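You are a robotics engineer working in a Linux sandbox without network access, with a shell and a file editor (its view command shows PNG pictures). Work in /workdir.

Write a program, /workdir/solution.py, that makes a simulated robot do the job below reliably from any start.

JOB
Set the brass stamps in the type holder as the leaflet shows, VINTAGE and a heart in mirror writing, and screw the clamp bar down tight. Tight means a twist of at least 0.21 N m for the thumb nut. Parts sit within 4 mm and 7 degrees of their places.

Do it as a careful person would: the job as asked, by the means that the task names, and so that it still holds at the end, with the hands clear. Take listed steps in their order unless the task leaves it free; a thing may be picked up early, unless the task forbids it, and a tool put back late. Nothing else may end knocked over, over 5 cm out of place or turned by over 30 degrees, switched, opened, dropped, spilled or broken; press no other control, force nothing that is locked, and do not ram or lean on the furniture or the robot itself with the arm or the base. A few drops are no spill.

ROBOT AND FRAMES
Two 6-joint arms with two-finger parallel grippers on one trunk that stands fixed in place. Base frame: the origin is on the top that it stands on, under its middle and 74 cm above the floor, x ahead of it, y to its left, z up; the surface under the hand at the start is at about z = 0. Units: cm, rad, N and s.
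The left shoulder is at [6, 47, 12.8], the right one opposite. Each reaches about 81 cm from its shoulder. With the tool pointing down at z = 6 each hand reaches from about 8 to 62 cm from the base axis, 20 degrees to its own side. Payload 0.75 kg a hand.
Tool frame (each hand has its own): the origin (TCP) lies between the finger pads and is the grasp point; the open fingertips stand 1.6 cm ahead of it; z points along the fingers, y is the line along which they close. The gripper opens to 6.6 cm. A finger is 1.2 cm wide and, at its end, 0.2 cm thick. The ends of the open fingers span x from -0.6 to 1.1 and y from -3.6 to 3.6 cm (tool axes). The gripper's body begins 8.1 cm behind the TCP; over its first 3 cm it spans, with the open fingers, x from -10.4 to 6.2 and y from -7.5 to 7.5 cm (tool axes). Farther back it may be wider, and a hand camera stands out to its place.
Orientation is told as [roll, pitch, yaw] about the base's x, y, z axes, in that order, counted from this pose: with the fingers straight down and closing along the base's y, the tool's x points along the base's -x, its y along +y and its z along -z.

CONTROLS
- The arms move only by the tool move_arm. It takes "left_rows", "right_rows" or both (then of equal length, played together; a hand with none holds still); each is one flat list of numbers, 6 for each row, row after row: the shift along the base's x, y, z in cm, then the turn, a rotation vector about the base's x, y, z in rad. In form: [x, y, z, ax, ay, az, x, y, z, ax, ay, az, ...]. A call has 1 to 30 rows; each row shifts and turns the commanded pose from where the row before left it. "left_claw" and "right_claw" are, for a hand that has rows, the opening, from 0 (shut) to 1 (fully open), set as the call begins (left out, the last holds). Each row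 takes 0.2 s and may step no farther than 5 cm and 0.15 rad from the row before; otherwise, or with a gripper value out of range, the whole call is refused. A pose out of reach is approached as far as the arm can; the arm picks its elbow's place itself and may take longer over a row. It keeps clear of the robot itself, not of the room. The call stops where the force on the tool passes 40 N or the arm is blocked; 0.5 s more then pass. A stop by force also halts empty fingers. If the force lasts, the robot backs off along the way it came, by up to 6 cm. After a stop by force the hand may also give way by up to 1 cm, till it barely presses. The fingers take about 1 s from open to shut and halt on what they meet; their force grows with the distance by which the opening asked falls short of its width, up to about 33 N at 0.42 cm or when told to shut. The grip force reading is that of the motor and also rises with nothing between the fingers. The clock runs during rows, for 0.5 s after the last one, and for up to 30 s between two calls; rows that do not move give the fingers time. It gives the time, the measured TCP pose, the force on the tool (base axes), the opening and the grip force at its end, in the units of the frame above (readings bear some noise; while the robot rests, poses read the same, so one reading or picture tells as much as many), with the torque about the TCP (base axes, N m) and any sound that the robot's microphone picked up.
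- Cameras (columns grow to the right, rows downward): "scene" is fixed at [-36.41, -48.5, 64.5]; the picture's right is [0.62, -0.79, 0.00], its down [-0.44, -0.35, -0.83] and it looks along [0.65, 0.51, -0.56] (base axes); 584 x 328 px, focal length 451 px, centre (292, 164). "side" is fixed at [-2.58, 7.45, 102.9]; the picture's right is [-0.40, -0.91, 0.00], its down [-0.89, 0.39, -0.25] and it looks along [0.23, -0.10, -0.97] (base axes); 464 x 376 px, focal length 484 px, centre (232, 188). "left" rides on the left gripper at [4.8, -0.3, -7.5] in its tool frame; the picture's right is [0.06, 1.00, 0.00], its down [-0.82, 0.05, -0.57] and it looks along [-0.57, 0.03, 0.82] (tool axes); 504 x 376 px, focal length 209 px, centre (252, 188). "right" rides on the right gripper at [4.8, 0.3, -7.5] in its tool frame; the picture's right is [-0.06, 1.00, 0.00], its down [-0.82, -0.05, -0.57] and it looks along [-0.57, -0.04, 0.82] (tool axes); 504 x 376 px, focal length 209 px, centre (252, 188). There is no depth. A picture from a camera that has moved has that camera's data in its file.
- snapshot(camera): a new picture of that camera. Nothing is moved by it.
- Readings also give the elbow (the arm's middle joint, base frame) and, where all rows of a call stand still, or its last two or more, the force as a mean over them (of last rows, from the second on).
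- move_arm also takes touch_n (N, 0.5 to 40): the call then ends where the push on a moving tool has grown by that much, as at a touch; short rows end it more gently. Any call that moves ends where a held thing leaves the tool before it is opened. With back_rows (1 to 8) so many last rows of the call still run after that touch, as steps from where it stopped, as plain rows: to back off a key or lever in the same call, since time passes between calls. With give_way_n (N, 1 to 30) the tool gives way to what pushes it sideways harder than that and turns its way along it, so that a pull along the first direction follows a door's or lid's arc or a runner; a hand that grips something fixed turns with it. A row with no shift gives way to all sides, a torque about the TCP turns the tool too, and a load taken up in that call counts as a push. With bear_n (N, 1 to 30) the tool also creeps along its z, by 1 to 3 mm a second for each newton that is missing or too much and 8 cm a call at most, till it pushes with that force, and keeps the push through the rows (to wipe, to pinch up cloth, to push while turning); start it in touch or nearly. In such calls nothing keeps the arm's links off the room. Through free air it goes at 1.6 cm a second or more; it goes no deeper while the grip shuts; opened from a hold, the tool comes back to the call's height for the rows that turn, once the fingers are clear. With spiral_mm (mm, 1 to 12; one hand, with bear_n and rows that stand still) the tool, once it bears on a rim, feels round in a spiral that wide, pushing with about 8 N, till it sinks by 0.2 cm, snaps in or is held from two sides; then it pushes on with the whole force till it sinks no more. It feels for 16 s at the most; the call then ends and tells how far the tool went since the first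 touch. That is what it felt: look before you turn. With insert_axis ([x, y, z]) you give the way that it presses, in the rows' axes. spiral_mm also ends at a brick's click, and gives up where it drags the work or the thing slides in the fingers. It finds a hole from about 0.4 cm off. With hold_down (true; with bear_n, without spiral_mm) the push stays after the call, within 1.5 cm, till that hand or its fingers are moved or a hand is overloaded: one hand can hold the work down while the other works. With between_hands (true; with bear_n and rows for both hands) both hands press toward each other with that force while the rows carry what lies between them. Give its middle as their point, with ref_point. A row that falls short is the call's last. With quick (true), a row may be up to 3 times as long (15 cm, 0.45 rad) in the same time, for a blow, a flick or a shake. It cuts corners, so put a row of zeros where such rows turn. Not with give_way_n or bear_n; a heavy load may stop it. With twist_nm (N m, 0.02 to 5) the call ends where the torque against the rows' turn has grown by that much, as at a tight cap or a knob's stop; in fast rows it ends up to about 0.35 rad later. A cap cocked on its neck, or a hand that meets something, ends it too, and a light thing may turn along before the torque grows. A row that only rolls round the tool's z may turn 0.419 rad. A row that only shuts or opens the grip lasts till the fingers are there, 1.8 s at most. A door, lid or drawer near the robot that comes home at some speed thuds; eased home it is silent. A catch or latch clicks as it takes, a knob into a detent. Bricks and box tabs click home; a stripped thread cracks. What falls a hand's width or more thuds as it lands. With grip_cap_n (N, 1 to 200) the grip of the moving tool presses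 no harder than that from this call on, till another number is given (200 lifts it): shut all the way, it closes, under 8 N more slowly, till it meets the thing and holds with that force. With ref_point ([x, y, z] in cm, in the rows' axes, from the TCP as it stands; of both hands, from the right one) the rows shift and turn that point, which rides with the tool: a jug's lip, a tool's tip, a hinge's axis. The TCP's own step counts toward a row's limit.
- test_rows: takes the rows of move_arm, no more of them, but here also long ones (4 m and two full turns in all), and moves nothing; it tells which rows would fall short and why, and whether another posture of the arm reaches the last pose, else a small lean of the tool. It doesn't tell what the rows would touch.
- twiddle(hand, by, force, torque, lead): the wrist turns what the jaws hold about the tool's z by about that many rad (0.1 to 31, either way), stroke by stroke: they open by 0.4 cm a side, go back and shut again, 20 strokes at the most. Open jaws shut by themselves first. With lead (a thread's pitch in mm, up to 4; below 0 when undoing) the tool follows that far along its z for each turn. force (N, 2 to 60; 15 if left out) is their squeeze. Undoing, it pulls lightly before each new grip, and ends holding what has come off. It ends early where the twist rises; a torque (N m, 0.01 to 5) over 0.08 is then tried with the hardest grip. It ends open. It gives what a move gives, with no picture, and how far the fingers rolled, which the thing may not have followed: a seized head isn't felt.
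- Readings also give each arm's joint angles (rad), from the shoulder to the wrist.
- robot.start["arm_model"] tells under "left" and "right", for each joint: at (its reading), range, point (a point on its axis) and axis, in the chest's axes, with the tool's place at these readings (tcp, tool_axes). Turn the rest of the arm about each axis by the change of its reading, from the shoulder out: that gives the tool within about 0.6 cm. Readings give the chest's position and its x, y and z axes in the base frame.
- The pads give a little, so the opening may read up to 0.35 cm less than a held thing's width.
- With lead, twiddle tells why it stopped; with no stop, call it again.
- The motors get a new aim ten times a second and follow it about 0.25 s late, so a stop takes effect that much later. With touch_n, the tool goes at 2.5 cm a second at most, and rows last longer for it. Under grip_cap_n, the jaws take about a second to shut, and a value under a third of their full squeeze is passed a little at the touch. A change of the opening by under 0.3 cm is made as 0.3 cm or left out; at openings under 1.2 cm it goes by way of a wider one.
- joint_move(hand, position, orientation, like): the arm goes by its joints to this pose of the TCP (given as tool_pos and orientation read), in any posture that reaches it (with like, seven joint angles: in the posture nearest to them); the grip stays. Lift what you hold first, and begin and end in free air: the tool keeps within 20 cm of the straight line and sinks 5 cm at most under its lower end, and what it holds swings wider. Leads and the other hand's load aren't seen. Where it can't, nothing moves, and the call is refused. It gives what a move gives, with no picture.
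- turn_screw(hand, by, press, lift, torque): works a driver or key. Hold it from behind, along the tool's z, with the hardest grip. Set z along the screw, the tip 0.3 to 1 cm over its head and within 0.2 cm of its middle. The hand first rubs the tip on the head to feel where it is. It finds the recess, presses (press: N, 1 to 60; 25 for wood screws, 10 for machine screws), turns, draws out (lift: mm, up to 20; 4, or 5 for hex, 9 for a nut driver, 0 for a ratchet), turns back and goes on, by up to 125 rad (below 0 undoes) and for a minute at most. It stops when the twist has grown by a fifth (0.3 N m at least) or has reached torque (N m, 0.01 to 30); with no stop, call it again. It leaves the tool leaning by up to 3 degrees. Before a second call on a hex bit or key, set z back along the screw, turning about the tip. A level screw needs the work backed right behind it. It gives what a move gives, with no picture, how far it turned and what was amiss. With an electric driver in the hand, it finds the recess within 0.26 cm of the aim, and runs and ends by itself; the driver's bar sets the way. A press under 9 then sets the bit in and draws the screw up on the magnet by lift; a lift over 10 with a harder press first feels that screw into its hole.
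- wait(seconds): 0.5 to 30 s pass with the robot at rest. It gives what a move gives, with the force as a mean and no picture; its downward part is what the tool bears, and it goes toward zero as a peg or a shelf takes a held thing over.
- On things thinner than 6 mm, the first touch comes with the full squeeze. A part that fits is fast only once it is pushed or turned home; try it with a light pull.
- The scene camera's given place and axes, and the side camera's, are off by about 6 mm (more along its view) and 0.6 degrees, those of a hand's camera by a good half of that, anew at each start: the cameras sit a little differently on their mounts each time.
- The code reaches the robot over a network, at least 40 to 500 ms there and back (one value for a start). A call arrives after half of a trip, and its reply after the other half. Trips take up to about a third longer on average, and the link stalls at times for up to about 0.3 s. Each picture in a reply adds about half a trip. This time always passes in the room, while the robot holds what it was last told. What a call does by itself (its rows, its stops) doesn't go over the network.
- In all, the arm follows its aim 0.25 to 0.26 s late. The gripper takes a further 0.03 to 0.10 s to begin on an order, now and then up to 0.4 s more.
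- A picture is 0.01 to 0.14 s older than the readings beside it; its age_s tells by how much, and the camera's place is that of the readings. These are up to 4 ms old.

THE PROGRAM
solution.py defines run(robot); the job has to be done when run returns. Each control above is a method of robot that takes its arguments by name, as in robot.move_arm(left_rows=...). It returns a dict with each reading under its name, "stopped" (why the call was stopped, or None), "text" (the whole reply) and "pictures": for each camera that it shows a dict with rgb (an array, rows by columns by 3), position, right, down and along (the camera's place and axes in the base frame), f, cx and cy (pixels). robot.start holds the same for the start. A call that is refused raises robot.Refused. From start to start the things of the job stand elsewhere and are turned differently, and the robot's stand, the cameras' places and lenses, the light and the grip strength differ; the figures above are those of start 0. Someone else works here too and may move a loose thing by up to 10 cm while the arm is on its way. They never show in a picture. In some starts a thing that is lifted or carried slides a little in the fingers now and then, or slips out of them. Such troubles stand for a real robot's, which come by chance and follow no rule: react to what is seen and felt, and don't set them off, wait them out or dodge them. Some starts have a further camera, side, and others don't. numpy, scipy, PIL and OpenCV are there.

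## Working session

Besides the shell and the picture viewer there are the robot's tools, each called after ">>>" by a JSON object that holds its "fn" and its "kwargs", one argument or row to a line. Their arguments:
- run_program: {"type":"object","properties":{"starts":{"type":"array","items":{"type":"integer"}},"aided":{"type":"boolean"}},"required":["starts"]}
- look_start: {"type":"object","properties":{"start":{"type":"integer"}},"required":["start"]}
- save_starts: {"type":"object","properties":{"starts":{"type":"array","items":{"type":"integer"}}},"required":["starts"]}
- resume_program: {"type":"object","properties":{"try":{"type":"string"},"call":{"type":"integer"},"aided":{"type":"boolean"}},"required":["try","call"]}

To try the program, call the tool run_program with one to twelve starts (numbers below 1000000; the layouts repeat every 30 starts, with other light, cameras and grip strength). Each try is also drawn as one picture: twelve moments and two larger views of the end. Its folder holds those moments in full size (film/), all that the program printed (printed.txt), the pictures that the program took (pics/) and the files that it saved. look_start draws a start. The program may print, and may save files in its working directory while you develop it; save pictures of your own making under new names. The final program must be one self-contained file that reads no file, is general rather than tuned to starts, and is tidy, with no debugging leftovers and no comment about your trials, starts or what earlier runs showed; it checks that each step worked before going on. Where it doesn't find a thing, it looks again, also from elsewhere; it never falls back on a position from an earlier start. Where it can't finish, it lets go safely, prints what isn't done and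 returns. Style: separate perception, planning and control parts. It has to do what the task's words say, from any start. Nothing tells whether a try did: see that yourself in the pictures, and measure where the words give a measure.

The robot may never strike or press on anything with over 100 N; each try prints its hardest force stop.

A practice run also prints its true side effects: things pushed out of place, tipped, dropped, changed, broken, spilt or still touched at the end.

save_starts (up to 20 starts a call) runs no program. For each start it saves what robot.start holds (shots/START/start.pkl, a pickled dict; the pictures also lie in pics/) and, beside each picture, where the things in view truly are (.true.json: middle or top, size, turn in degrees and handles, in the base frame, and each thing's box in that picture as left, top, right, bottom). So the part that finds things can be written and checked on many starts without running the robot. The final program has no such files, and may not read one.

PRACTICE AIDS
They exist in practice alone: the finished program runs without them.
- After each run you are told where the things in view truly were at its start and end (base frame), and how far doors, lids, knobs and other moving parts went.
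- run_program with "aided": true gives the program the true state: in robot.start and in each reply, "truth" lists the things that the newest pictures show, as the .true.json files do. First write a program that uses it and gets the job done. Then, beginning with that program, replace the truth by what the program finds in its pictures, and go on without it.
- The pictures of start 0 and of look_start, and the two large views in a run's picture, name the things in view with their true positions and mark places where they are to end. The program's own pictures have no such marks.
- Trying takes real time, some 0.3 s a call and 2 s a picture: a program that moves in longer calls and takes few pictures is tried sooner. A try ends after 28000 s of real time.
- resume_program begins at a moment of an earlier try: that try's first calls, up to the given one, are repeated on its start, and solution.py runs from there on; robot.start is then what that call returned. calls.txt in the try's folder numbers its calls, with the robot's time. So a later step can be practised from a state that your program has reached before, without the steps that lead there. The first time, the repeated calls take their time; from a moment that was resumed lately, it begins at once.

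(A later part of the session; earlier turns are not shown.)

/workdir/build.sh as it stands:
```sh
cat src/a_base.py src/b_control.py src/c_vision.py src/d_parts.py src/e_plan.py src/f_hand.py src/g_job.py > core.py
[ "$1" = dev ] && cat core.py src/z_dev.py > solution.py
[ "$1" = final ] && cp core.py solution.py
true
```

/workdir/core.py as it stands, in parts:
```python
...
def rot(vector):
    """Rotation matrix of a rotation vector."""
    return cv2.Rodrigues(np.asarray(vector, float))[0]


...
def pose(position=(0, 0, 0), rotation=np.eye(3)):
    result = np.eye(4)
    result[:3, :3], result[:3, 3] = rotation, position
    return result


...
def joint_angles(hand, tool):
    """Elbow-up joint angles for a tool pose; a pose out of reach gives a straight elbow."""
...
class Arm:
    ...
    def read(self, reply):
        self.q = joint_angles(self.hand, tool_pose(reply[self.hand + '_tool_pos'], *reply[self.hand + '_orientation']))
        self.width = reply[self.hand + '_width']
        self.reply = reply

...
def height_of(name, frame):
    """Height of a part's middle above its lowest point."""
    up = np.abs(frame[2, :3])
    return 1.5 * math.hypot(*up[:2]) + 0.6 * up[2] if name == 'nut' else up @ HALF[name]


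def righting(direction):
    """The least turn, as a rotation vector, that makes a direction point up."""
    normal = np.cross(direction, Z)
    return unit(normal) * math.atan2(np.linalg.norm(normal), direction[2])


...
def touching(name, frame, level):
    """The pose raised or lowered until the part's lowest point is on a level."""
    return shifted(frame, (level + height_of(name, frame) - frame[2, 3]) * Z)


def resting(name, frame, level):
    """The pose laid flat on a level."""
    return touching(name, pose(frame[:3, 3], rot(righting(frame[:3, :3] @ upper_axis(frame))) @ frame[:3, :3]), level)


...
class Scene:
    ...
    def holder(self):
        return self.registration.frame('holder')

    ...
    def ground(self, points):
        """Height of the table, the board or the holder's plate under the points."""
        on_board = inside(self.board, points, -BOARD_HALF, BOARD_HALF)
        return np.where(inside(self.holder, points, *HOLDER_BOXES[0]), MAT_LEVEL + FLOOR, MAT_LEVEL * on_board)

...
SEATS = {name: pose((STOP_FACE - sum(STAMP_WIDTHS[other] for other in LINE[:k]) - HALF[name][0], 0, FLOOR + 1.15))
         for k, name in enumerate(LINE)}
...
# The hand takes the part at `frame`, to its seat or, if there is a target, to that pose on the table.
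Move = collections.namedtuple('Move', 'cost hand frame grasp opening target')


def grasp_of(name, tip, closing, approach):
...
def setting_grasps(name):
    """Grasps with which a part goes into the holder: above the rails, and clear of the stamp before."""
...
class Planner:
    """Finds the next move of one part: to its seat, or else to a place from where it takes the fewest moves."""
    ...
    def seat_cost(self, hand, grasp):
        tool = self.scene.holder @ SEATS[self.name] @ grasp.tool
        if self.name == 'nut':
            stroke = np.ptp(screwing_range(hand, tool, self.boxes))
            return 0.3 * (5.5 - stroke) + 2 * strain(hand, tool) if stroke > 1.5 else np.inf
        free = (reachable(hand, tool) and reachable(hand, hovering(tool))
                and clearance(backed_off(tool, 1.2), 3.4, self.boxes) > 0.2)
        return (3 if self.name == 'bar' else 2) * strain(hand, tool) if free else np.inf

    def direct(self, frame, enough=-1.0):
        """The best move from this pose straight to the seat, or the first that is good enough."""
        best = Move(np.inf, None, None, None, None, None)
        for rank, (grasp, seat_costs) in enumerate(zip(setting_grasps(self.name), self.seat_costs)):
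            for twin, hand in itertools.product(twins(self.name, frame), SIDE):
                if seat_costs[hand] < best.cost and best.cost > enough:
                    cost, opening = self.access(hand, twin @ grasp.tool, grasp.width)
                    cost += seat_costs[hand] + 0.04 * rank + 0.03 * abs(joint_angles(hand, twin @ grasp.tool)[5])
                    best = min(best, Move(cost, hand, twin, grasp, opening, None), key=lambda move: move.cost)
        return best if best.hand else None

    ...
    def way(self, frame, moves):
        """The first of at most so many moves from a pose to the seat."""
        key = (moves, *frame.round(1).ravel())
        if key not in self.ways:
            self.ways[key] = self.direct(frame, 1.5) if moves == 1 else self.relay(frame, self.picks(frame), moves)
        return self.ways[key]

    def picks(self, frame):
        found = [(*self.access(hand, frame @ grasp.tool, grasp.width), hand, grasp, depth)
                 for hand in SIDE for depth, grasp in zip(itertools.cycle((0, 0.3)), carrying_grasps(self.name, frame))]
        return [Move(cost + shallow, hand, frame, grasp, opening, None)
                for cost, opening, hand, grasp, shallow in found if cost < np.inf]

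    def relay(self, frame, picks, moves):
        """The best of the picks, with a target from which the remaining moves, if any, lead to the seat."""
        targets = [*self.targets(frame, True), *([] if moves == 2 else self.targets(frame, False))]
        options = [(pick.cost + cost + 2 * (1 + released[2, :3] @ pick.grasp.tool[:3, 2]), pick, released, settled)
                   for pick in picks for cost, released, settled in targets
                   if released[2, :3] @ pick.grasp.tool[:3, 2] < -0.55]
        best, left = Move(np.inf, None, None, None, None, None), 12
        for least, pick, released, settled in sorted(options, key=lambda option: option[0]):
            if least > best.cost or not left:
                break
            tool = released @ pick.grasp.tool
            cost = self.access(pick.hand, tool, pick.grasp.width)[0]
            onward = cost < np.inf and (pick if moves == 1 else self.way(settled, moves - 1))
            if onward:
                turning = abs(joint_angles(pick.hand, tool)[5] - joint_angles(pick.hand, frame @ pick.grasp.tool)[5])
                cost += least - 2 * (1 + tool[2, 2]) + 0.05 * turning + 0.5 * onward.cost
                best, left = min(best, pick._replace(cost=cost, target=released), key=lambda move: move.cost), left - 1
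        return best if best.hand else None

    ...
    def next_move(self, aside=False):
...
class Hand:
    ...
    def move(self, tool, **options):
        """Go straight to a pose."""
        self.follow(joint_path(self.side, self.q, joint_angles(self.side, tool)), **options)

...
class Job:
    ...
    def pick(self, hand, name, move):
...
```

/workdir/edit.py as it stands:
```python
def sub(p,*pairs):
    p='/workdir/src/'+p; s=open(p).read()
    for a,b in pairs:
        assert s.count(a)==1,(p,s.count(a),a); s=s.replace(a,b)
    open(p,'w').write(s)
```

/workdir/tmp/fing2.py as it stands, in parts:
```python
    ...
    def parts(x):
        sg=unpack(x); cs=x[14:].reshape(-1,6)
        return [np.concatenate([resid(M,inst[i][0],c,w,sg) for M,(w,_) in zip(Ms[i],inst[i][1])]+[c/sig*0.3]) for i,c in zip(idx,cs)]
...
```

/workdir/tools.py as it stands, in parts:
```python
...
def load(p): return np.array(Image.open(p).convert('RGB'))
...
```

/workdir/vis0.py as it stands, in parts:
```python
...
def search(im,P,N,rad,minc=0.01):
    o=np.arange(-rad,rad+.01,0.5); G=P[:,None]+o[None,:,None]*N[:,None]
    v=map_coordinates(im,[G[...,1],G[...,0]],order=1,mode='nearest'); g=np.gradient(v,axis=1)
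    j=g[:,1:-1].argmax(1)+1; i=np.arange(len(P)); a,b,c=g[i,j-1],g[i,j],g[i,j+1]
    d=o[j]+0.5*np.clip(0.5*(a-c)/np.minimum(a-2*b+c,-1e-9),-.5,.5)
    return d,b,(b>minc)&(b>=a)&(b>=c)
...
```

>>> {"fn": "run_program", "kwargs": {
  "starts": [293,323,274,268,269,275],
  "aided": true
}}

```text
start 293: the program ran to its end; ended at 1416 s after 781 calls; force stops 0; side effects: none; picture: runs/030_start293/film.png
truly, at the start (base frame, cm): type holder middle [20.1, -3.2, 2.6], turned 114.0 degrees; letter v stamp middle [35.3, -0.5, 2.3], turned 86.0 degrees; letter i stamp middle [32.2, -27.7, 2.3], turned -15.0 degrees; letter n stamp middle [15.1, -30.4, 2.3], turned 157.0 degrees; letter t stamp middle [32.7, 6.9, 2.3], turned -123.0 degrees; letter a stamp middle [27.7, -41.6, 1.1], turned 12.0 degrees; letter g stamp middle [41.2, -23.8, 2.3], turned 102.0 degrees; letter e stamp middle [19.0, -22.2, 2.3], turned 146.0 degrees; heart stamp middle [34.3, -10.6, 2.3], turned -174.0 degrees; blue clamp bar middle [33.6, 17.8, 1.6], turned -151.0 degrees; thumb nut middle [23.0, 21.4, 1.7], turned 69.0 degrees; letter h stamp middle [37.5, 4.0, 2.3], turned -90.0 degrees; letter l stamp middle [37.5, -19.5, 2.3], turned -94.0 degrees; type board middle [29.0, -8.0, 0.6], turned -90.0 degrees; leaflet middle [54.2, -9.6, 13.3], turned -92.0 degrees
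truly, at the end (base frame, cm): type holder middle [20.1, -3.1, 2.6], turned 113.0 degrees; letter v stamp middle [14.6, 9.7, 3.7], turned 114.0 degrees; letter i stamp middle [15.2, 8.3, 3.7], turned -66.0 degrees; letter n stamp middle [15.8, 6.9, 3.7], turned 114.0 degrees; letter t stamp middle [16.5, 5.2, 3.7], turned 114.0 degrees; letter a stamp middle [17.3, 3.5, 3.7], turned 114.0 degrees; letter g stamp middle [18.2, 1.4, 3.7], turned 114.0 degrees; letter e stamp middle [18.9, -0.3, 3.7], turned 114.0 degrees; heart stamp middle [19.8, -2.2, 3.7], turned 114.0 degrees; blue clamp bar middle [21.7, -6.9, 3.0], turned 113.0 degrees; thumb nut middle [22.3, -8.1, 4.1], turned 61.0 degrees; letter l stamp middle [37.5, -19.5, 2.3], turned -94.0 degrees; leaflet middle [39.9, 79.0, 13.3], turned -90.0 degrees; type board middle [29.0, -8.0, 0.6], turned -90.0 degrees
[100] Setback: V is not where it was
[440] Setback: bar has tipped in the fingers
[781] Done: the line is set and the clamp is tight.

start 323: the program ran to its end; ended at 1239 s after 693 calls; force stops 0; side effects: none; picture: runs/030_start323/film.png
truly, at the start (base frame, cm): type holder middle [20.1, -3.2, 2.6], turned 114.0 degrees; letter v stamp middle [35.3, -0.5, 2.3], turned 86.0 degrees; letter i stamp middle [32.2, -27.7, 2.3], turned -15.0 degrees; letter n stamp middle [15.1, -30.4, 2.3], turned 157.0 degrees; letter t stamp middle [32.7, 6.9, 2.3], turned -123.0 degrees; letter a stamp middle [27.7, -41.6, 1.1], turned 12.0 degrees; letter g stamp middle [41.2, -23.8, 2.3], turned 102.0 degrees; letter e stamp middle [19.0, -22.2, 2.3], turned 146.0 degrees; heart stamp middle [34.3, -10.6, 2.3], turned -174.0 degrees; blue clamp bar middle [33.6,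 17.8, 1.6], turned -151.0 degrees; thumb nut middle [23.0, 21.4, 1.7], turned 69.0 degrees; letter h stamp middle [37.5, 4.0, 2.3], turned -90.0 degrees; letter l stamp middle [37.5, -19.5, 2.3], turned -94.0 degrees; leaflet middle [54.2, -9.6, 13.3], turned -92.0 degrees; type board middle [29.0, -8.0, 0.6], turned -90.0 degrees
truly, at the end (base frame, cm): type holder middle [20.1, -3.2, 2.6], turned 113.0 degrees; letter v stamp middle [14.6, 9.7, 3.7], turned 113.0 degrees; letter i stamp middle [15.2, 8.2, 3.7], turned -67.0 degrees; letter n stamp middle [15.8, 6.8, 3.7], turned -67.0 degrees; letter t stamp middle [16.5, 5.2, 3.7], turned 113.0 degrees; letter a stamp middle [17.3, 3.4, 3.7], turned 113.0 degrees; letter g stamp middle [18.1, 1.3, 3.7], turned 113.0 degrees; letter e stamp middle [18.9, -0.4, 3.7], turned 113.0 degrees; heart stamp middle [19.7, -2.3, 3.7], turned 113.0 degrees; blue clamp bar middle [21.6, -6.9, 3.0], turned 113.0 degrees; thumb nut middle [22.2, -8.2, 4.1], turned -42.0 degrees; letter l stamp middle [37.5, -19.5, 2.3], turned -94.0 degrees; leaflet middle [39.9, 79.0, 13.3], turned -90.0 degrees; type board middle [29.0, -8.0, 0.6], turned -90.0 degrees
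[393] Setback: the bar does not go down over the stud
[693] Done: the line is set and the clamp is tight.

start 274: the program ran to its end; ended at 1063 s after 537 calls; force stops 0; side effects: none; picture: runs/030_start274/film.png
truly, at the start (base frame, cm): type holder middle [17.8, 2.7, 2.6], turned -102.0 degrees; letter v stamp middle [38.3, 21.8, 2.3], turned 88.0 degrees; letter i stamp middle [45.5, -24.2, 1.1], turned 81.0 degrees; letter n stamp middle [29.8, -1.6, 2.3], turned 25.0 degrees; letter t stamp middle [33.2, 4.6, 2.3], turned 115.0 degrees; letter a stamp middle [15.3, -19.8, 2.3], turned 83.0 degrees; letter g stamp middle [34.6, -17.2, 2.3], turned -148.0 degrees; letter e stamp middle [26.1, -27.5, 2.3], turned 132.0 degrees; heart stamp middle [34.4, -0.3, 2.3], turned -150.0 degrees; blue clamp bar middle [27.5, 32.8, 1.6], turned -5.0 degrees; thumb nut middle [31.7, 21.0, 1.7], turned 158.0 degrees; letter h stamp middle [37.5, 14.0, 2.3], turned -90.0 degrees; letter l stamp middle [37.5, -9.5, 2.3], turned -94.0 degrees; type board middle [29.0, 2.0, 0.6], turned -90.0 degrees; leaflet middle [53.7, 1.9, 13.3], turned -90.0 degrees
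truly, at the end (base frame, cm): type holder middle [17.8, 2.6, 2.6], turned -102.0 degrees; letter v stamp middle [15.0, -11.1, 3.7], turned -102.0 degrees; letter i stamp middle [15.3, -9.5, 3.7], turned -102.0 degrees; letter n stamp middle [15.6, -8.0, 3.7], turned 78.0 degrees; letter t stamp middle [16.0, -6.3, 3.7], turned -102.0 degrees; letter a stamp middle [16.4, -4.4, 3.7], turned -102.0 degrees; letter g stamp middle [16.8, -2.2, 3.7], turned -102.0 degrees; letter e stamp middle [17.2, -0.3, 3.7], turned -102.0 degrees; heart stamp middle [17.7, 1.6, 3.7], turned -102.0 degrees; blue clamp bar middle [18.7, 6.5, 3.0], turned -102.0 degrees; thumb nut middle [19.0, 8.0, 4.1], turned 33.0 degrees; letter h stamp middle [37.5, 14.0, 2.3], turned -90.0 degrees; letter l stamp middle [37.5, -9.5, 2.3], turned -94.0 degrees
[324] Setback: the right arm was stopped: stopped in row 4 (right hand): the held thing left the tool; the commanded pose is now the measured one
[537] Done: the line is set and the clamp is tight.

start 268: the program ran to its end; ended at 999 s after 530 calls; force stops 0; side effects: none; picture: runs/030_start268/film.png
truly, at the start (base frame, cm): type holder middle [21.0, 0.5, 2.6], turned -90.0 degrees; letter v stamp middle [36.1, 1.2, 2.3], turned 115.0 degrees; letter i stamp middle [12.0, -25.4, 2.3], turned -127.0 degrees; letter n stamp middle [11.9, -8.2, 2.3], turned -156.0 degrees; letter t stamp middle [36.3, -12.8, 2.3], turned -176.0 degrees; letter a stamp middle [23.5, -19.6, 2.3], turned 82.0 degrees; letter g stamp middle [28.1, -10.8, 2.3], turned -105.0 degrees; letter e stamp middle [34.4, -33.0, 2.3], turned 85.0 degrees; heart stamp middle [33.1, -20.9, 2.3], turned -15.0 degrees; blue clamp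 bar middle [33.8, 25.4, 1.6], turned 100.0 degrees; thumb nut middle [14.8, 8.7, 1.7], turned -6.0 degrees; letter h stamp middle [32.5, 9.0, 2.3], turned -90.0 degrees; type board middle [24.0, -3.0, 0.6], turned -90.0 degrees; leaflet middle [49.3, -4.4, 13.3], turned -88.0 degrees; letter l stamp middle [32.5, -14.5, 2.3], turned -94.0 degrees
truly, at the end (base frame, cm): type holder middle [21.0, 0.5, 2.6], turned -90.0 degrees; letter v stamp middle [21.0, -13.5, 3.7], turned -90.0 degrees; letter i stamp middle [20.9, -11.9, 3.7], turned 90.0 degrees; letter n stamp middle [21.0, -10.3, 3.7], turned -90.0 degrees; letter t stamp middle [20.9, -8.6, 3.7], turned -90.0 degrees; letter a stamp middle [20.9, -6.6, 3.7], turned -90.0 degrees; letter g stamp middle [20.9, -4.4, 3.7], turned -90.0 degrees; letter e stamp middle [20.9, -2.5, 3.7], turned -90.0 degrees; heart stamp middle [21.0, -0.4, 3.7], turned -90.0 degrees; blue clamp bar middle [20.9, 4.6, 3.0], turned -90.0 degrees; thumb nut middle [21.0, 6.0, 4.1], turned -120.0 degrees; letter l stamp middle [32.5, -14.5, 2.3], turned -94.0 degrees; leaflet middle [34.9, 84.0, 13.3], turned -90.0 degrees; letter h stamp middle [32.5, 9.0, 2.3], turned -90.0 degrees
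[132] Setback: the right arm was stopped: stopped in row 16 (right hand): the held thing left the tool; the commanded pose is now the measured one
[530] Done: the line is set and the clamp is tight.

start 269: the program ran to its end; ended at 873 s after 504 calls; force stops 0; side effects: none; picture: runs/030_start269/film.png
truly, at the start (base frame, cm): type holder middle [26.0, 5.5, 2.6], turned -90.0 degrees; letter v stamp middle [33.0, 4.5, 2.3], turned 14.0 degrees; letter i stamp middle [32.2, -27.4, 2.3], turned 10.0 degrees; letter n stamp middle [31.8, -18.8, 2.3], turned 145.0 degrees; letter t stamp middle [37.9, 9.0, 2.3], turned 83.0 degrees; letter a stamp middle [15.5, -10.8, 2.3], turned -113.0 degrees; letter g stamp middle [37.7, -16.2, 2.3], turned -1.0 degrees; letter e stamp middle [19.5, -6.2, 2.3], turned 101.0 degrees; heart stamp middle [37.4, -4.3, 2.3], turned 72.0 degrees; blue clamp bar middle [26.1, 33.6, 1.4], turned 13.0 degrees; thumb nut middle [43.7, 31.8, 1.4], turned -114.0 degrees; letter l stamp middle [37.5, -9.5, 2.3], turned -94.0 degrees; letter h stamp middle [37.5, 14.0, 2.3], turned -90.0 degrees; type board middle [29.0, 2.0, 0.6], turned -90.0 degrees; leaflet middle [53.5, 2.0, 13.3], turned -90.0 degrees
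truly, at the end (base frame, cm): type holder middle [26.1, 5.6, 2.6], turned -90.0 degrees; letter v stamp middle [26.0, -8.4, 3.7], turned -90.0 degrees; letter i stamp middle [26.0, -6.8, 3.7], turned -90.0 degrees; letter n stamp middle [26.1, -5.3, 3.7], turned 90.0 degrees; letter t stamp middle [26.1, -3.5, 3.7], turned -90.0 degrees; letter a stamp middle [26.0, -1.6, 3.7], turned -90.0 degrees; letter g stamp middle [26.1, 0.7, 3.7], turned -90.0 degrees; letter e stamp middle [26.1, 2.6, 3.7], turned -90.0 degrees; heart stamp middle [26.0, 4.6, 3.7], turned -90.0 degrees; blue clamp bar middle [26.1, 9.6, 3.0], turned -90.0 degrees; thumb nut middle [26.1, 11.1, 4.1], turned -178.0 degrees; letter h stamp middle [37.5, 14.0, 2.3], turned -90.0 degrees; letter l stamp middle [37.5, -9.5, 2.3], turned -94.0 degrees
[504] Done: the line is set and the clamp is tight.

start 275: the program ran to its end; ended at 1107 s after 579 calls; force stops 0; side effects: none; picture: runs/030_start275/film.png
truly, at the start (base frame, cm): type holder middle [14.9, -10.0, 2.6], turned 78.0 degrees; letter v stamp middle [33.0, 15.6, 2.3], turned -171.0 degrees; letter i stamp middle [40.5, -26.9, 2.3], turned 141.0 degrees; letter n stamp middle [46.0, -30.0, 1.1], turned -93.0 degrees; letter t stamp middle [33.4, 6.8, 2.3], turned -60.0 degrees; letter a stamp middle [27.7, -20.0, 2.3], turned 10.0 degrees; letter g stamp middle [33.0, -18.3, 2.3], turned 175.0 degrees; letter e stamp middle [29.1, 0.6, 2.3], turned -55.0 degrees; heart stamp middle [35.8, -4.6, 2.3], turned 140.0 degrees; blue clamp bar middle [30.3, 26.6, 1.6], turned 128.0 degrees; thumb nut middle [22.2, 25.7, 1.7], turned 158.0 degrees; letter h stamp middle [37.5, 9.0, 2.3], turned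 -90.0 degrees; letter l stamp middle [37.5, -14.5, 2.3], turned -94.0 degrees; type board middle [29.0, -3.0, 0.6], turned -90.0 degrees; leaflet middle [53.5, -3.0, 13.3], turned -90.0 degrees
truly, at the end (base frame, cm): type holder middle [14.9, -10.0, 2.6], turned 78.0 degrees; letter v stamp middle [17.8, 3.6, 3.7], turned 78.0 degrees; letter i stamp middle [17.5, 2.1, 3.7], turned -102.0 degrees; letter n stamp middle [17.1, 0.6, 3.7], turned 78.0 degrees; letter t stamp middle [16.8, -1.2, 3.7], turned 78.0 degrees; letter a stamp middle [16.4, -3.0, 3.7], turned 78.0 degrees; letter g stamp middle [16.0, -5.2, 3.7], turned 78.0 degrees; letter e stamp middle [15.5, -7.1, 3.7], turned 78.0 degrees; heart stamp middle [15.2, -9.1, 3.7], turned 78.0 degrees; blue clamp bar middle [14.2, -14.0, 3.0], turned 79.0 degrees; thumb nut middle [13.8, -15.4, 4.1], turned 73.0 degrees; letter l stamp middle [37.5, -14.5, 2.3], turned -94.0 degrees; leaflet middle [39.9, 84.0, 13.3], turned -90.0 degrees; letter h stamp middle [37.5, 9.0, 2.3], turned -90.0 degrees
[271] Setback: heart is not where it was
[579] Done: the line is set and the clamp is tight.
```

```bash
cd /workdir && for s in 293 323; do echo == $s; awk '/PICK bar/{f=1} /PICK nut/{f=0} f' runs/030_start$s/trace.txt | grep -v "review\|confirm [A-Z] \|confirm heart" | cut -c1-175 | head -80; done
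```

```text
== 293
 406 PICK bar left [34.17 17.7   1.66] yaw -151 tilt 0 lean 0 open 4.0 cost 2.8 -> seat
 408       confirm bar True [ 0.02 -0.    0.  ] 0.73
 410       confirm bar True [-0.03 -0.04  0.  ] 0.69
 414    held [-0.3  -0.    1.35] want [-0.33  0.    1.4 ] w 2.12 f 32.9
 416       in hand True fit [-0.04  0.22 -0.19] sup 0.81 SLID [-0.04  0.22 -0.19] 
 420       in hand True fit [-0.    0.   -0.02] sup 0.74  
 426    lined [-0.04  0.03  0.13]
 427    lower (-0.04, 0, 1.0) at [-0.07  0.06  1.44] False F [0.6, -2.7, 8.3]
 430       in hand True fit [-0.07 -0.07 -3.1 ] sup 0.63  wide 0.65
 436    lined [ 0.07 -0.02  0.07]
 437    lower (-0.04, 0, 1.0) at [-0.08  0.03  1.12] True F [-0.2, -2.1, 9.0]
 438    lower (-0.04, 0, 0.0) at [-0.09  0.01  0.79] False F [-0.5, 0.7, 13.9]
 440       in hand True fit [  0.1   -0.39 -20.61] sup 0.84 SLID [  0.1   -0.39 -20.61] 
 440 !!!! Setback: bar has tipped in the fingers
 444       in hand True fit [ 0.01 -0.06 -1.3 ] sup 0.84  
 446       in hand True fit [ 0.01 -0.1   1.43] sup 0.74  
 447    release [ 10.66 -11.6    0.48] yaw 30 tilt 0 F [1.1, -0.9, 2.5]
 450       confirm bar True [ 0.14  0.03 -0.  ] 0.85
 450    check bar [ 10.61 -11.66   0.5 ] yaw 30 tilt 0 | true [ 10.42 -11.75] z 0.48 yaw 30 tilt 0
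 450 survey
 499       confirm nut True [-0.02 -0.02 -0.32] 0.79
 499       confirm bar True [-0.    0.   -0.01] 0.61
 499 survey done: holder [20.55 -3.35  1.12] yaw 113 tilt 0 sought [] unknown []
 517 PICK bar left [27.14 11.03  1.66] yaw 143 tilt 0 lean 0 open 4.0 cost 2.8 -> seat
 519       confirm bar True [ 0.01 -0.07  0.01] 0.85
 521       confirm bar True [ 0.01 -0.01  0.  ] 0.78
 525    held [-0.33  0.    1.31] want [-0.33  0.    1.4 ] w 2.12 f 33.3
 527       in hand True fit [ 0.1   0.11 -0.55] sup 0.80  
 531       in hand True fit [ 0.04  0.04 -0.06] sup 0.65  wide 0.67
 537    lined [ 0.06 -0.03 -0.09]
 538    lower (-0.04, 0, 1.0) at [-0.15  0.01  1.45] False F [1.0, -3.0, 9.7]
 540       in hand True fit [ 0.   -0.06 -5.36] sup 0.75 SLID [ 0.   -0.06 -5.35] 
 546    lined [-0.16  0.03 -0.12]
 547    lower (-0.04, 0, 1.0) at [-0.11  0.04  1.52] False F [0.4, -2.0, -2.2]
 548       in hand True fit [ 0.01 -0.02 -0.74] sup 0.78  
 554    lined [ 0.09 -0.03 -0.25]
 555    lower (-0.16, 0, 1.0) at [-0.25 -0.03  1.55] False F [2.7, -8.1, 2.4]
 557       in hand True fit [ 0.06 -0.1  -1.28] sup 0.79  
 558    lined [-0.01 -0.01 -0.01]
 559    lower (0.1, 0, 1.0) at [0.18 0.06 0.03] True F [2.4, -4.6, 0.5]
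 560    lower (0.1, 0, 0.0) at [ 0.16  0.06 -0.02] True F [0.6, -0.9, -1.6]
 560    release [-3.84  0.06  1.86] yaw 0 tilt 0 F [0.6, -0.9, -1.6]
 563       track True {'board': (40, 42), 'holder': (55, 55)} [-0.07  0.15  0.  ]
 563       confirm bar True [ 0.  -0.1  0. ] 0.92
 563    check bar [-4.1   0.04  1.88] yaw 0 tilt 0 | true [-4.12  0.08] z 1.88 yaw 0 tilt 0
== 323
 341 PICK bar left [34.2  17.78  1.65] yaw -151 tilt 0 lean 0 open 4.0 cost 2.8 -> seat
 343       confirm bar True [-0.08 -0.08 -0.  ] 0.62
 345       confirm bar True [ 0.03 -0.01  0.  ] 0.63
 351    held [-0.35  0.    1.42] want [-0.33  0.    1.4 ] w 2.13 f 31.8
 353       in hand True fit [-0.02  0.28 -0.69] sup 0.77 SLID [-0.02  0.28 -0.69] 
 356       in hand True fit [ 0.   -0.02 -0.19] sup 0.67  wide 0.71
 361    lined [-0.03  0.01 -0.02]
 362    lower (-0.04, 0, 1.0) at [-0.    0.01  1.34] False F [-0.2, -0.4, 6.4]
 365       in hand True fit [ 0.02 -0.13 -5.36] sup 0.75 SLID [ 0.02 -0.13 -5.35] 
 371    lined [-0.13  0.02  0.25]
 372    lower (-0.04, 0, 1.0) at [-0.22  0.03  1.53] False F [2.9, -9.0, 1.2]
 373       in hand True fit [-0.   -0.03 -0.83] sup 0.82  
 374    lined [-0.    0.01  0.04]
 375    lower (-0.16, 0, 1.0) at [-0.38  0.03  1.55] False F [3.4, -8.4, 1.4]
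 377       in hand True fit [-0.   -0.   -0.79] sup 0.83  
 380    lined [ 0.02 -0.02  0.04]
 381    lower (0.1, 0, 1.0) at [0.13 0.02 1.5 ] False F [1.7, -7.4, 1.6]
 383       in hand True fit [ 0.01 -0.01 -0.58] sup 0.82  
 383    lined [-0.04 -0.04  0.06]
 384    lower (-0.04, 0.13, 1.0) at [-0.21  0.2   2.02] False F [-1.6, 5.6, -2.0]
 386       in hand True fit [-0.   -0.01 -0.67] sup 0.82  
 392    lined [ 0.07 -0.    0.14]
 393    lower (-0.04, -0.13, 1.0) at [-0.27 -0.12  1.53] False F [1.3, -7.1, 2.3]
 393 !!!! Setback: the bar does not go down over the stud
 397       in hand True fit [ 0.01 -0.06 -1.26] sup 0.84  
 399       in hand True fit [ 0.04 -0.12  0.55] sup 0.80  
 400    release [ 10.46 -11.6    0.65] yaw 0 tilt 0 F [-0.5, -0.9, -0.1]
 403       confirm bar True [-0.01 -0.1   0.  ] 0.82
 403    check bar [ 10.47 -11.57   0.5 ] yaw 0 tilt 0 | true [ 10.33 -11.71] z 0.48 yaw 0 tilt 0
 403 survey
 452       confirm nut True [ 0.01  0.01 -0.22] 0.66
 452       confirm bar True [ 0.12 -0.    0.01] 0.77
 452 survey done: holder [20.56 -3.31  1.12] yaw 113 tilt 0 sought [] unknown []
 471 PICK bar left [27.11 10.9   1.65] yaw 114 tilt 0 lean 0 open 4.0 cost 2.7 -> seat
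 473       confirm bar True [-0.05 -0.03 -0.  ] 0.79
 475       confirm bar True [-0.02 -0.03 -0.  ] 0.81
 483    held [-0.59  0.    1.25] want [-0.33  0.    1.4 ] w 2.13 f 30.6
 485       in hand True fit [ 0.03  0.18 -1.01] sup 0.78  
 489       in hand True fit [ 0.01  0.05 -0.92] sup 0.65  wide 0.66
 494    lined [-0.02  0.04  0.07]
 495    lower (-0.04, 0, 1.0) at [-0.18  0.07  1.59] False F [0.0, 0.3, 8.1]
 496       in hand True fit [ 0.01  0.02 -0.24] sup 0.68  wide 0.68
 502    lined [-0.1   0.02  0.37]
 503    lower (-0.04, 0, 1.0) at [-0.16  0.11  1.47] False F [0.6, -3.0, 10.3]
 505       in hand True fit [-0.04 -0.02 -3.12] sup 0.69  wide 0.69
 509    lined [-0.03  0.02  0.06]
 510    lower (-0.16, 0, 1.0) at [-0.14  0.02  1.49] False F [-0.3, 0.2, 4.3]
 512       in hand True fit [-0.   -0.11 -0.99] sup 0.68  wide 0.70
 515    lined [-0.03 -0.    0.01]
 516    lower (0.1, 0, 1.0) at [-0.02  0.09  1.5 ] False F [-0.4, -1.6, 6.8]
 517       in hand True fit [-0.01  0.01 -1.68] sup 0.65  wide 0.67
 518    lined [-0.04  0.04  0.04]
 519    lower (-0.04, 0.13, 1.0) at [-0.2   0.19  1.55] False F [1.5, -3.0, 9.0]
 521       in hand True fit [-0.    0.03 -0.88] sup 0.78  
 521    lined [-0.01  0.02  0.  ]
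 522    lower (-0.04, -0.13, 1.0) at [ 0.06 -0.06  1.09] True F [-2.1, 5.5, -1.8]
 523    lower (-0.04, -0.13, 0.0) at [ 0.05 -0.02 -0.13] True F [-2.6, 6.2, -0.2]
 523    release [-3.95 -0.02  1.75] yaw 0 tilt 0 F [-2.6, 6.2, -0.2]
 526       track True {'board': (43, 43), 'holder': (54, 54)} [-0.07  0.16 -0.  ]
 526       confirm bar True [ 0.06 -0.04 -0.  ] 0.88
 526    check bar [-4.06 -0.04  1.88] yaw -0 tilt 0 | true [-4.07 -0.05] z 1.88 yaw 0 tilt 0
```

```bash
cd /workdir && cat > tmp/h1.py <<'E'
import glob,re,numpy as np
np.set_printoptions(precision=2,suppress=True,linewidth=200)
for f in sorted(glob.glob('runs/0[23]*/trace.txt')):
    t=open(f).read()
    for blk in t.split('PICK ')[1:]:
        h=blk.split('\n')[0]
        if h.startswith('bar') and 'seat' in h:
            L=[(m.group(1),np.array(m.group(2).split(),float),m.group(3)) for m in re.finditer(r'lower \(([^)]*), 1.0\) at \[([^\]]*)\] (True|False)',blk)]
            rel=re.search(r'release \[([^\]]*)\]',blk); chk=re.search(r'check bar \[([^\]]*)\].*true \[([^\]]*)\]',blk)
            want=re.search(r'want \[([^\]]*)\]',blk)
            print(f[5:-10],h.split()[1][0],re.search(r'cost (\S+)',h).group(1),want and want.group(1).split()[0],' '.join('%+.2f/%+.2f%s'%(p[0],p[1],'*' if r=='True' else '') for _,p,r in L),'| rel',rel and rel.group(1).split()[0],'chk',chk and (chk.group(1).split()[0],chk.group(2).split()[0]))
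E
./py tmp/h1.py; grep -n "BAR_HOLE\|^HALF\|^FLOOR\|HOLDER_BOXES =\|FINGERTIP =" -A1 src/c_vision.py src/d_parts.py | head -50
```

```text
020_start117 r 0.3 -0.23 -0.03/+0.07* | rel -3.96 chk ('-3.95', '-4.')
020_start136 l 0.2 -0.23 -0.09/-0.08* | rel -4.03 chk ('-3.94', '-4.')
020_start142 l 0.1 -0.23 -0.06/+0.05* | rel -4.04 chk ('-4.01', '-4.')
020_start144 l 0.2 -0.23 -0.09/-0.01* | rel -4.1 chk ('-4.08', '-4.1')
020_start145 l 0.3 -0.23 -0.02/+0.02* | rel -3.97 chk ('-3.97', '-4.')
020_start146 l 0.2 -0.23 -0.04/+0.00* | rel -4.05 chk ('-3.95', '-4.')
020_start148 l 0.2 0.77 +0.03/-0.08* | rel -3.97 chk ('-4.03', '-3.9')
020_start151 l 1.2 0.87 -0.03/-0.00* | rel -3.96 chk ('-4.', '-4.')
021_start180 l 2.4 0.77 +0.04/-0.05* | rel -3.99 chk ('-4.09', '-4.')
021_start182 l 0.2 None  | rel None chk None
021_start182 l 0.5 0.77 +0.05/-0.02* | rel -3.93 chk ('-4.1', '-4.1')
021_start184 l 0.2 -0.23 +0.05/+0.01* | rel -3.96 chk ('-3.94', '-4.')
021_start185 r 0.2 -0.23 -0.05/-0.06* | rel -4.08 chk ('-4.05', '-4.1')
021_start186 l 0.6 -0.23 +0.10/+0.02* | rel -3.95 chk ('-4.', '-4.')
021_start187 l 1.3 0.87 -0.10/-0.07* | rel -4.05 chk ('-4.02', '-4.07')
021_start188 r 0.3 0.77 +0.19/-0.07 -0.02/-0.01* | rel -4.02 chk ('-3.99', '-4.')
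021_start189 l 0.2 0.77 +0.00/-0.07* | rel -4. chk ('-4.05', '-4.01')
021_start192 l 0.2 -0.23 +0.04/+0.04* | rel -3.94 chk ('-3.94', '-3.91')
021_start193 l 0.2 -0.23 -0.01/-0.06* | rel -3.91 chk ('-3.92', '-4.')
021_start195 l 0.1 -0.23 -0.06/+0.03* | rel -4.02 chk ('-3.92', '-3.9')
022_start191 l 0.1 0.77 +0.16/+0.01 +0.05/+0.00* | rel -3.95 chk ('-4.03', '-4.')
022_start214 l 0.2 -0.23 -0.01/-0.06* | rel -4.08 chk ('-4.03', '-4.08')
022_start215 r 0.2 -0.23 +0.01/+0.04* | rel -4.02 chk ('-4.', '-4.')
022_start218 r 0.3 0.77 -0.08/-0.00* | rel -4.07 chk ('-4.05', '-4.01')
022_start219 l 0.3 0.77 -0.04/+0.07* | rel -4.05 chk ('-4.02', '-3.91')
022_start221 l 0.2 0.77 -0.08/-0.06* | rel -4.05 chk ('-4.09', '-4.')
022_start222 l 0.2 -0.23 -0.10/-0.05* | rel -4.07 chk ('-4.03', '-4.02')
022_start223 l 0.2 -0.23 +0.14/+0.04 -0.04/+0.01* | rel -4.05 chk ('-4.06', '-4.1')
022_start225 l 0.2 -0.23 +0.05/+0.08 -0.11/+0.02* | rel -4.12 chk ('-4.05', '-4.')
022_start229 l 0.2 0.77 +0.22/+0.02 -0.07/-0.04* | rel -4.04 chk ('-4.08', '-4.')
024_start233 l 2.1 -0.33 +0.08/+0.02* | rel -3.95 chk ('-4.08', '-4.03')
024_start237 r 0.3 -0.23 -0.04/+0.12* | rel -4.05 chk ('-4.01', '-4.')
029_start222 l 0.2 -0.23 -0.08/-0.01* | rel -4.04 chk ('-4.01', '-3.91')
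029_start241 l 1.2 0.87 +0.01/+0.11* | rel -4.07 chk ('-4.02', '-4.1')
029_start242 l 0.2 -0.23 -0.04/+0.01* | rel -4. chk ('-3.98', '-4.')
029_start243 l 0.3 0.77 -0.04/-0.02* | rel -4.03 chk ('-4.12', '-4.03')
029_start246 l 0.6 -0.23 -0.03/+0.05* | rel -3.95 chk ('-3.95', '-4.')
029_start247 l 1.1 0.87 +0.04/-0.02* | rel -3.99 chk ('-4.02', '-4.16')
029_start250 l 0.2 -0.23 -0.10/-0.08* | rel -4.06 chk ('-3.97', '-4.')
029_start259 l 0.2 0.77 -0.12/+0.04* | rel -4.12 chk ('-4.16', '-4.1')
029_start260 l 0.2 -0.23 -0.09/+0.08* | rel -4.07 chk ('-4.02', '-4.')
029_start263 l 2.1 -0.33 -0.15/+0.05* +1.81/-0.31* +2.48/-0.35* +2.70/-0.30* +2.88/-0.18* | rel -1.34 chk ('-3.29', '-4.12')
029_start267 r 0.3 0.77 +0.01/+0.01* | rel -4.03 chk ('-4.07', '-4.')
029_start34 l 0.2 -0.23 -0.09/-0.04* | rel -4.09 chk ('-3.94', '-3.98')
030_start268 l 0.2 0.77 -0.09/-0.00* | rel -4.03 chk ('-4.06', '-4.')
030_start269 l 0.5 -1.73 +0.05/+0.01* | rel -4.01 chk ('-3.91', '-4.')
030_start274 l 0.2 -0.23 +0.09/+0.00* | rel -3.92 chk ('-3.93', '-3.98')
030_start275 r 0.2 -0.23 +0.01/+0.01* | rel -3.98 chk ('-3.94', '-3.98')
030_start293 l 2.8 -0.33 -0.07/+0.06 -0.08/+0.03* | rel 10.66 chk ('10.61', '10.42')
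030_start293 l 2.8 -0.33 -0.15/+0.01 -0.11/+0.04 -0.25/-0.03 +0.18/+0.06* | rel -3.84 chk ('-4.1', '-4.12')
030_start323 l 2.8 -0.33 -0.00/+0.01 -0.22/+0.03 -0.38/+0.03 +0.13/+0.02 -0.21/+0.20 -0.27/-0.12 | rel 10.46 chk ('10.47', '10.33')
030_start323 l 2.7 -0.33 -0.18/+0.07 -0.16/+0.11 -0.14/+0.02 -0.02/+0.09 -0.20/+0.19 +0.06/-0.06* | rel -3.95 chk ('-4.06', '-4.07')
src/c_vision.py:7:FINGERTIP = np.array([0.27, 0.0, 1.5])
src/c_vision.py-8-# Corners of one finger (x, y outward from its pad, z) in the tool frame.
--
src/c_vision.py:169:HOLDER_BOXES = [((PLATE_ENDS[0], -PLATE_HALF, 0), (PLATE_ENDS[1], PLATE_HALF, PLATE_TOP)),
src/c_vision.py-170-                ((RAIL_START, RAIL_INNER, 0), (PLATE_ENDS[1], RAIL_OUTER, RAIL_TOP)),
--
src/d_parts.py:7:HALF = {name: np.array([width / 2, 1.1, 1.15]) for name, width in STAMP_WIDTHS.items()}
src/d_parts.py:8:HALF.update(bar=np.array([3.55, 1.1, 0.5]), nut=np.array([1.5, 1.5, 0.6]))
src/d_parts.py:9:LETTER_LEVEL, RELIEF, CHAMFER, BAR_HOLE = 1.05, 0.2, 0.15, -1.5
src/d_parts.py-10-BRASS, BLUE, PALE = np.array([[0.25, 0, -0.475], [-0.325, 0, 0.25], [0, 1, -0.7]])
--
src/d_parts.py:104:                + hole_lines(np.array([BAR_HOLE, 0, 0.5]), 0.47, BLUE))
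src/d_parts.py-105-    if name == 'nut':
--
src/d_parts.py:307:        inner, outer = (blend(views, apply(candidate, np.c_[ring(radius), np.zeros(24)] + face + BAR_HOLE * X)[None])[0]
src/d_parts.py-308-                        for radius in (0.25, 0.8))
--
src/d_parts.py:375:FLOOR = 1.38
src/d_parts.py-376-
```

```bash
cd /workdir && cat tmp/jobat.py; ls runs/030_start323; cat devlog.py
```

```text
import sys,importlib.util,pickle; sys.path.insert(0,'/workdir')
import devlog
folder,stop=sys.argv[1],int(sys.argv[2])
spec=importlib.util.spec_from_file_location('old',folder+'/solution.py'); old=importlib.util.module_from_spec(spec); sys.modules['old']=old; spec.loader.exec_module(old)
job=old.Job(devlog.Replay(folder,stop))
try: job.work()
except devlog.End as e: print(e)
for h in job.hands.values(): h.robot=h.arm.robot=None
print(job.turned); pickle.dump(job,open('/workdir/tmp/job.pkl','wb'))
calls.txt
film
film.png
log.pkl
pics
printed.txt
solution.py
trace.txt
"""dev only: logging wrapper + replay"""
import pickle, time, numpy as np
class Logged:
    def __init__(s,robot):
        s.r=robot; s.start=robot.start; s.Refused=robot.Refused; s.log=[]; s.note=None
    def __getattr__(s,name):
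        f=getattr(s.r,name)
        def call(**kw):
            r=f(**kw); e=dict(r)
            if e.get('pictures'): e['pictures']={k:{a:b for a,b in v.items() if a!='rgb'} for k,v in e['pictures'].items()}
            s.log.append((name,kw,e,s.note)); return r
        return call
    def dump(s,extra=None): pickle.dump((s.start,s.log,extra),open('log.pkl','wb'))
def load_log(folder):
    from PIL import Image
    start,log,extra=pickle.load(open(folder+'/log.pkl','rb'))
    import glob,os
    files=sorted((f for f in glob.glob(folder+'/pics/*.png') if not os.path.basename(f).startswith('000')),key=lambda f:int(os.path.basename(f).split('_')[0]))
    it=iter(files)
    for i,(name,kw,e,note) in enumerate(log):
        for k,v in (e.get('pictures') or {}).items():
            f=next(it); assert f.endswith(k+'.png'); v['rgb']=np.array(Image.open(f).convert('RGB')); v['file']=f
    return start,log,extra
class End(BaseException): pass
class Replay:
    Refused=RuntimeError
    def __init__(s,folder,stop=None):
        s.start,s.log,s.extra=load_log(folder); s.i=0; s.stop=stop
    def __getattr__(s,name):
        def call(**kw):
            if s.i>=len(s.log) or (s.stop and s.i>=s.stop): raise End('end')
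            n,k,e,_=s.log[s.i]
            if n!=name: raise End(f'diverged at {s.i+1}: log {n}, asked {name}')
            s.i+=1; return e
        return call
```

```bash
cd /workdir && time ./py tmp/jobat.py runs/030_start323 341 && cat > tmp/h2.py <<'E'
import sys,importlib.util,pickle; sys.path.insert(0,'/workdir')
import numpy as np
np.set_printoptions(precision=2,suppress=True,linewidth=200)
import core; sys.modules['old']=core
from core import *
job=pickle.load(open('tmp/job.pkl','rb')); sc=job.scene
P=Planner(sc,'bar')
for g,c in zip(setting_grasps('bar'),P.seat_costs):
    t=sc.holder@SEATS['bar']@g.tool
    print({k:round(v,2) for k,v in c.items()},joint_angles('left',t),joint_angles('right',t))
fr=sc.parts['bar']
print(P.direct(fr).cost); m=P.relay(fr,P.picks(fr),2); print(m.cost,m.hand,m.target[:3,3]); w=P.way(m.target,1); print(w.cost,w.hand)
for c,s in P.spots: print(round(c,2),s)
E
./py tmp/h2.py
```

```text
end
0.0
{'left': inf, 'right': np.float64(0.0)} [-1.28  0.87  0.81  0.    1.46  3.02] [ 1.19  0.37  1.69  0.    1.07 -0.8 ]
{'left': np.float64(3.59), 'right': np.float64(0.0)} [-1.28  0.9   0.75  0.    1.49 -0.12] [1.18 0.36 1.71 0.   1.07 2.34]
{'left': inf, 'right': np.float64(0.0)} [-1.28  0.87  0.81  0.    1.46  3.02] [ 1.19  0.37  1.69  0.    1.08 -0.8 ]
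{'left': np.float64(3.74), 'right': np.float64(0.0)} [-1.28  0.9   0.75  0.    1.49 -0.12] [1.18 0.36 1.71 0.   1.07 2.34]
{'left': inf, 'right': np.float64(0.0)} [-1.28  0.97  0.62  0.    1.55  3.02] [ 1.16  0.35  1.74  0.    1.05 -0.82]
{'left': inf, 'right': np.float64(0.0)} [-1.28  1.02  0.53  0.    1.59 -0.12] [1.15 0.33 1.76 0.   1.05 2.31]
{'left': inf, 'right': np.float64(0.0)} [-1.28  0.97  0.62  0.    1.55  3.02] [ 1.16  0.34  1.74  0.    1.06 -0.82]
{'left': inf, 'right': np.float64(0.0)} [-1.28  1.02  0.53  0.    1.6  -0.12] [1.15 0.33 1.76 0.   1.05 2.31]
{'left': inf, 'right': np.float64(0.0)} [-1.28  0.81  0.92  0.    1.41  3.02] [ 1.2   0.4   1.66  0.    1.09 -0.78]
{'left': np.float64(2.19), 'right': np.float64(0.0)} [-1.28  0.84  0.87  0.    1.43 -0.12] [1.19 0.39 1.68 0.   1.08 2.35]
{'left': inf, 'right': np.float64(0.0)} [-1.28  0.81  0.91  0.    1.41  3.02] [ 1.2   0.39  1.65  0.    1.09 -0.78]
{'left': np.float64(2.23), 'right': np.float64(0.0)} [-1.28  0.84  0.86  0.    1.44 -0.12] [1.19 0.38 1.67 0.   1.09 2.35]
2.783852734302523
2.5228612232082286 left [27.   11.    1.62]
2.8537156786716222 left
0.32 [35.   -6.    1.12]
0.39 [29.    7.    1.12]
0.71 [32.   -3.    1.12]
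0.79 [30.    1.    1.12]
0.26 [27.   11.    1.12]
0.36 [31.   12.    1.12]
0.42 [ 36.   -10.     1.12]
0.48 [34.   15.    1.12]
0.56 [ 25.   -28.     1.12]
0.94 [25. 32.  0.]
real	0m25.688s
user	0m25.179s
sys	0m0.432s
```

```bash
cd /workdir && cp core.py tmp/core_prev.py && cat > tmp/ed10.py <<'E'
import sys; sys.path.insert(0,'/workdir')
from edit import sub
sub('e_plan.py',
("(3 if self.name == 'bar' else 2)","(5 if self.name == 'bar' else 2)"),
("""        best, left = Move(np.inf, None, None, None, None, None), 12
""","""        best, good_ones = NO_MOVE, 0
"""),
("if least > best.cost or not left:","if least > best.cost or good_ones == 12:"),
("""0.05 * turning + 0.5 * onward.cost
                best, left = min(best, pick._replace(cost=cost, target=released), key=lambda move: move.cost), left - 1
""","""0.05 * turning + onward.cost
                best = min(best, pick._replace(cost=cost, target=released), key=lambda move: move.cost)
                good_ones += moves != 2 or onward.cost < 1.5
"""),
("        best = Move(np.inf, None, None, None, None, None)\n","        best = NO_MOVE\n"),
("""'cost hand frame grasp opening target')
""","""'cost hand frame grasp opening target')
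NO_MOVE = Move(np.inf, None, None, None, None, None)
"""))
E
./py tmp/ed10.py && sh build.sh && time ./py tmp/h2.py | sed -n 13,15p
cat > tmp/h3.py <<'E'
import sys,pickle,time,copy; sys.path.insert(0,'/workdir'); sys.path.insert(0,'/workdir/tmp')
import numpy as np
np.set_printoptions(precision=1,suppress=True,linewidth=200)
import core,core_prev; sys.modules['old']=core
from core import *
job=pickle.load(open('tmp/job.pkl','rb')); sc0=job.scene
rng=np.random.default_rng(int(sys.argv[1]))
for trial in range(8):
    name=rng.choice(['heart','bar','nut']); up=[Z,X,Y,-Z][rng.integers(4)]
    if name=='bar' and up is X: up=Y
    spot=np.array([rng.uniform(27,40),rng.uniform(-35,35),0]); spot[2]=sc0.ground(spot[None])[0]
    R=rot(rng.uniform(-3,3)*Z)@(rot(np.pi*X) if up[2]<0 else rot(righting(up)))
    F=touching(name,pose(spot,R),spot[2])
    out=[]
    for mod in (core_prev,core):
        sc=copy.copy(sc0); sc.parts=dict(sc0.parts); sc.parts[name]=F; t=time.time(); seq=[]
        for k in range(6):
            m=mod.Planner(sc,name).next_move()
            if m is None: seq.append('none'); break
            seq.append('%s%.1f'%(m.hand[0],m.cost))
            if m.target is None: break
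            sc.parts[name]=resting(name,m.target,m.target[2,3]-height_of(name,m.target))
        out.append('%s %.0fs'%(' '.join(seq),time.time()-t))
    print(name,up,spot,' || '.join(out),flush=True)
E
for k in 1 2 3 4; do ./py tmp/h3.py $k > tmp/h3_$k.txt 2>&1 & done; wait; cat tmp/h3_?.txt
```

```text
4.272275267169548
2.742998804110941 left [29.    7.    1.62]
1.415805737808899 right
Still running in the background as job /tmp/bash_jobs.1000/8b16e94cb85b (pid 5723).
real	0m2.503s
user	0m2.557s
sys	0m0.040s
```

```bash
cd /workdir && nproc; cat tmp/h3_?.txt
```

```text
2
bar [0. 1. 0.] [ 39.4 -24.9   1.1] r3.8 r3.8 r3.8 r3.8 r3.8 r3.8 7s || r4.2 r4.2 r4.2 r4.2 r4.2 r4.2 9s
heart [1. 0. 0.] [32.5 22.9  0. ] l1.8 l1.4 r0.0 15s || l2.5 l1.4 r0.0 15s
bar [0. 1. 0.] [27.4 17.7  1.1] l4.9 l4.9 l4.9 l4.9 l4.9 l4.9 8s || l4.2 r4.1 r4.1 r4.2 r4.2 r4.2 8s
nut [1. 0. 0.] [ 37.2 -13.8   1.1] r1.9 r0.2 4s || r2.2 r0.2 5s
nut [0. 0. 1.] [ 32.2 -20.8   1.1] r0.2 1s || r0.2 1s
nut [1. 0. 0.] [30.9 22.   1.1] l1.9 r0.2 3s || l2.2 r0.2 3s
bar [0. 1. 0.] [ 36.5 -21.8   1.1] r4.2 r4.8 l4.8 l4.8 l4.8 l4.8 7s || r4.5 r4.2 r4.2 r4.2 r4.2 r4.2 8s
bar [0. 1. 0.] [35.5  4.4  1.1] none 0s || none 0s
nut [1. 0. 0.] [35.7 -5.4  1.1] r2.1 r0.2 6s || r2.4 r0.2 6s
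nut [0. 0. 1.] [30.1 21.1  1.1] l0.7 r0.2 4s || l1.0 r0.2 4s
heart [0. 0. 1.] [32.6 -1.5  1.1] r0.0 0s || r0.0 0s
nut [0. 1. 0.] [28.5 -7.6  1.1] r3.1 l1.9 r0.2 5s || r3.4 l2.2 r0.2 6s
bar [0. 1. 0.] [34.6 16.6  1.1] l4.8 l4.8 l4.8 l4.8 l4.8 l4.8 7s || l4.2 r4.2 r4.2 r4.2 r4.2 r4.2 8s
nut [1. 0. 0.] [35.4 13.7  1.1] l1.9 r0.2 3s || l2.2 r0.2 3s
nut [0. 0. 1.] [ 39.7 -14.1   1.1] r0.2 0s || r0.2 1s
heart [-0. -0. -1.] [34.6 -2.   1.1] l2.2 l1.4 r0.0 221s || l2.9 l1.4 r0.0 260s
bar [0. 0. 1.] [36.2 -8.8  1.1] r0.3 0s || r0.3 0s
```

```bash
cd /workdir && grep -n -A8 "^def resting\|^def upper_axis\|^def righting\|^def touching" src/*.py | cut -d- -f3- ; sleep 420; wc -l tmp/h3_?.txt; tail -qn2 tmp/h3_?.txt
```

```text
src/d_parts.py:214:def righting(direction):
    """The least turn, as a rotation vector, that makes a direction point up."""
    normal = np.cross(direction, Z)
    return unit(normal) * math.atan2(np.linalg.norm(normal), direction[2])


src/d_parts.py:220:def upper_axis(frame):
    """That one of a frame's six axis directions which points up the most, in the frame itself."""
    index = np.abs(frame[2, :3]).argmax()
    return np.eye(3)[index] * np.sign(frame[2, index])


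src/d_parts.py:226:def touching(name, frame, level):
    """The pose raised or lowered until the part's lowest point is on a level."""
    return shifted(frame, (level + height_of(name, frame) - frame[2, 3]) * Z)


src/d_parts.py:231:def resting(name, frame, level):
    """The pose laid flat on a level."""
    return touching(name, pose(frame[:3, 3], rot(righting(frame[:3, :3] @ upper_axis(frame))) @ frame[:3, :3]), level)


def fit_outline(name, starts, views, levels):
    """The best fit of a part's outline from several rough poses, laid flat on a level unless it clearly leans."""
    edges, loose = OUTLINES[name], ON_FLAT if name in STAMP_WIDTHS else ANY_POSE
    rough = sorted((fit_edges(edges, start, views[:4], (0.8, 0.8, 0.5, 0.3, 0.2, 0.1), loose) for start in starts),
   6 tmp/h3_1.txt
   8 tmp/h3_2.txt
   8 tmp/h3_3.txt
   2 tmp/h3_4.txt
  24 total
nut [0. 0. 1.] [ 32.2 -20.8   1.1] r0.2 1s || r0.2 1s
heart [-0. -0. -1.] [30.6 -1.   1.1] l2.2 r1.5 r0.0 238s || l2.9 r1.5 r0.1 274s
nut [1. 0. 0.] [39.  -2.   1.1] r1.9 r0.2 2s || r2.2 r0.2 2s
nut [0. 0. 1.] [ 28.4 -20.9   1.1] r0.2 1s || r0.2 1s
heart [-0. -0. -1.] [34.6 -2.   1.1] l2.2 l1.4 r0.0 221s || l2.9 l1.4 r0.0 260s
bar [0. 0. 1.] [36.2 -8.8  1.1] r0.3 0s || r0.3 0s
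nut [-0. -0. -1.] [33.6 33.3  0. ] l3.4 r1.9 r0.2 457s || l4.7 r2.2 r0.2 380s
bar [0. 1. 0.] [31.9 21.1  1.1] l4.8 l4.8 l4.8 l4.8 l4.8 l4.8 5s || l4.2 r4.2 r4.2 r4.2 r4.2 r4.2 6s
```

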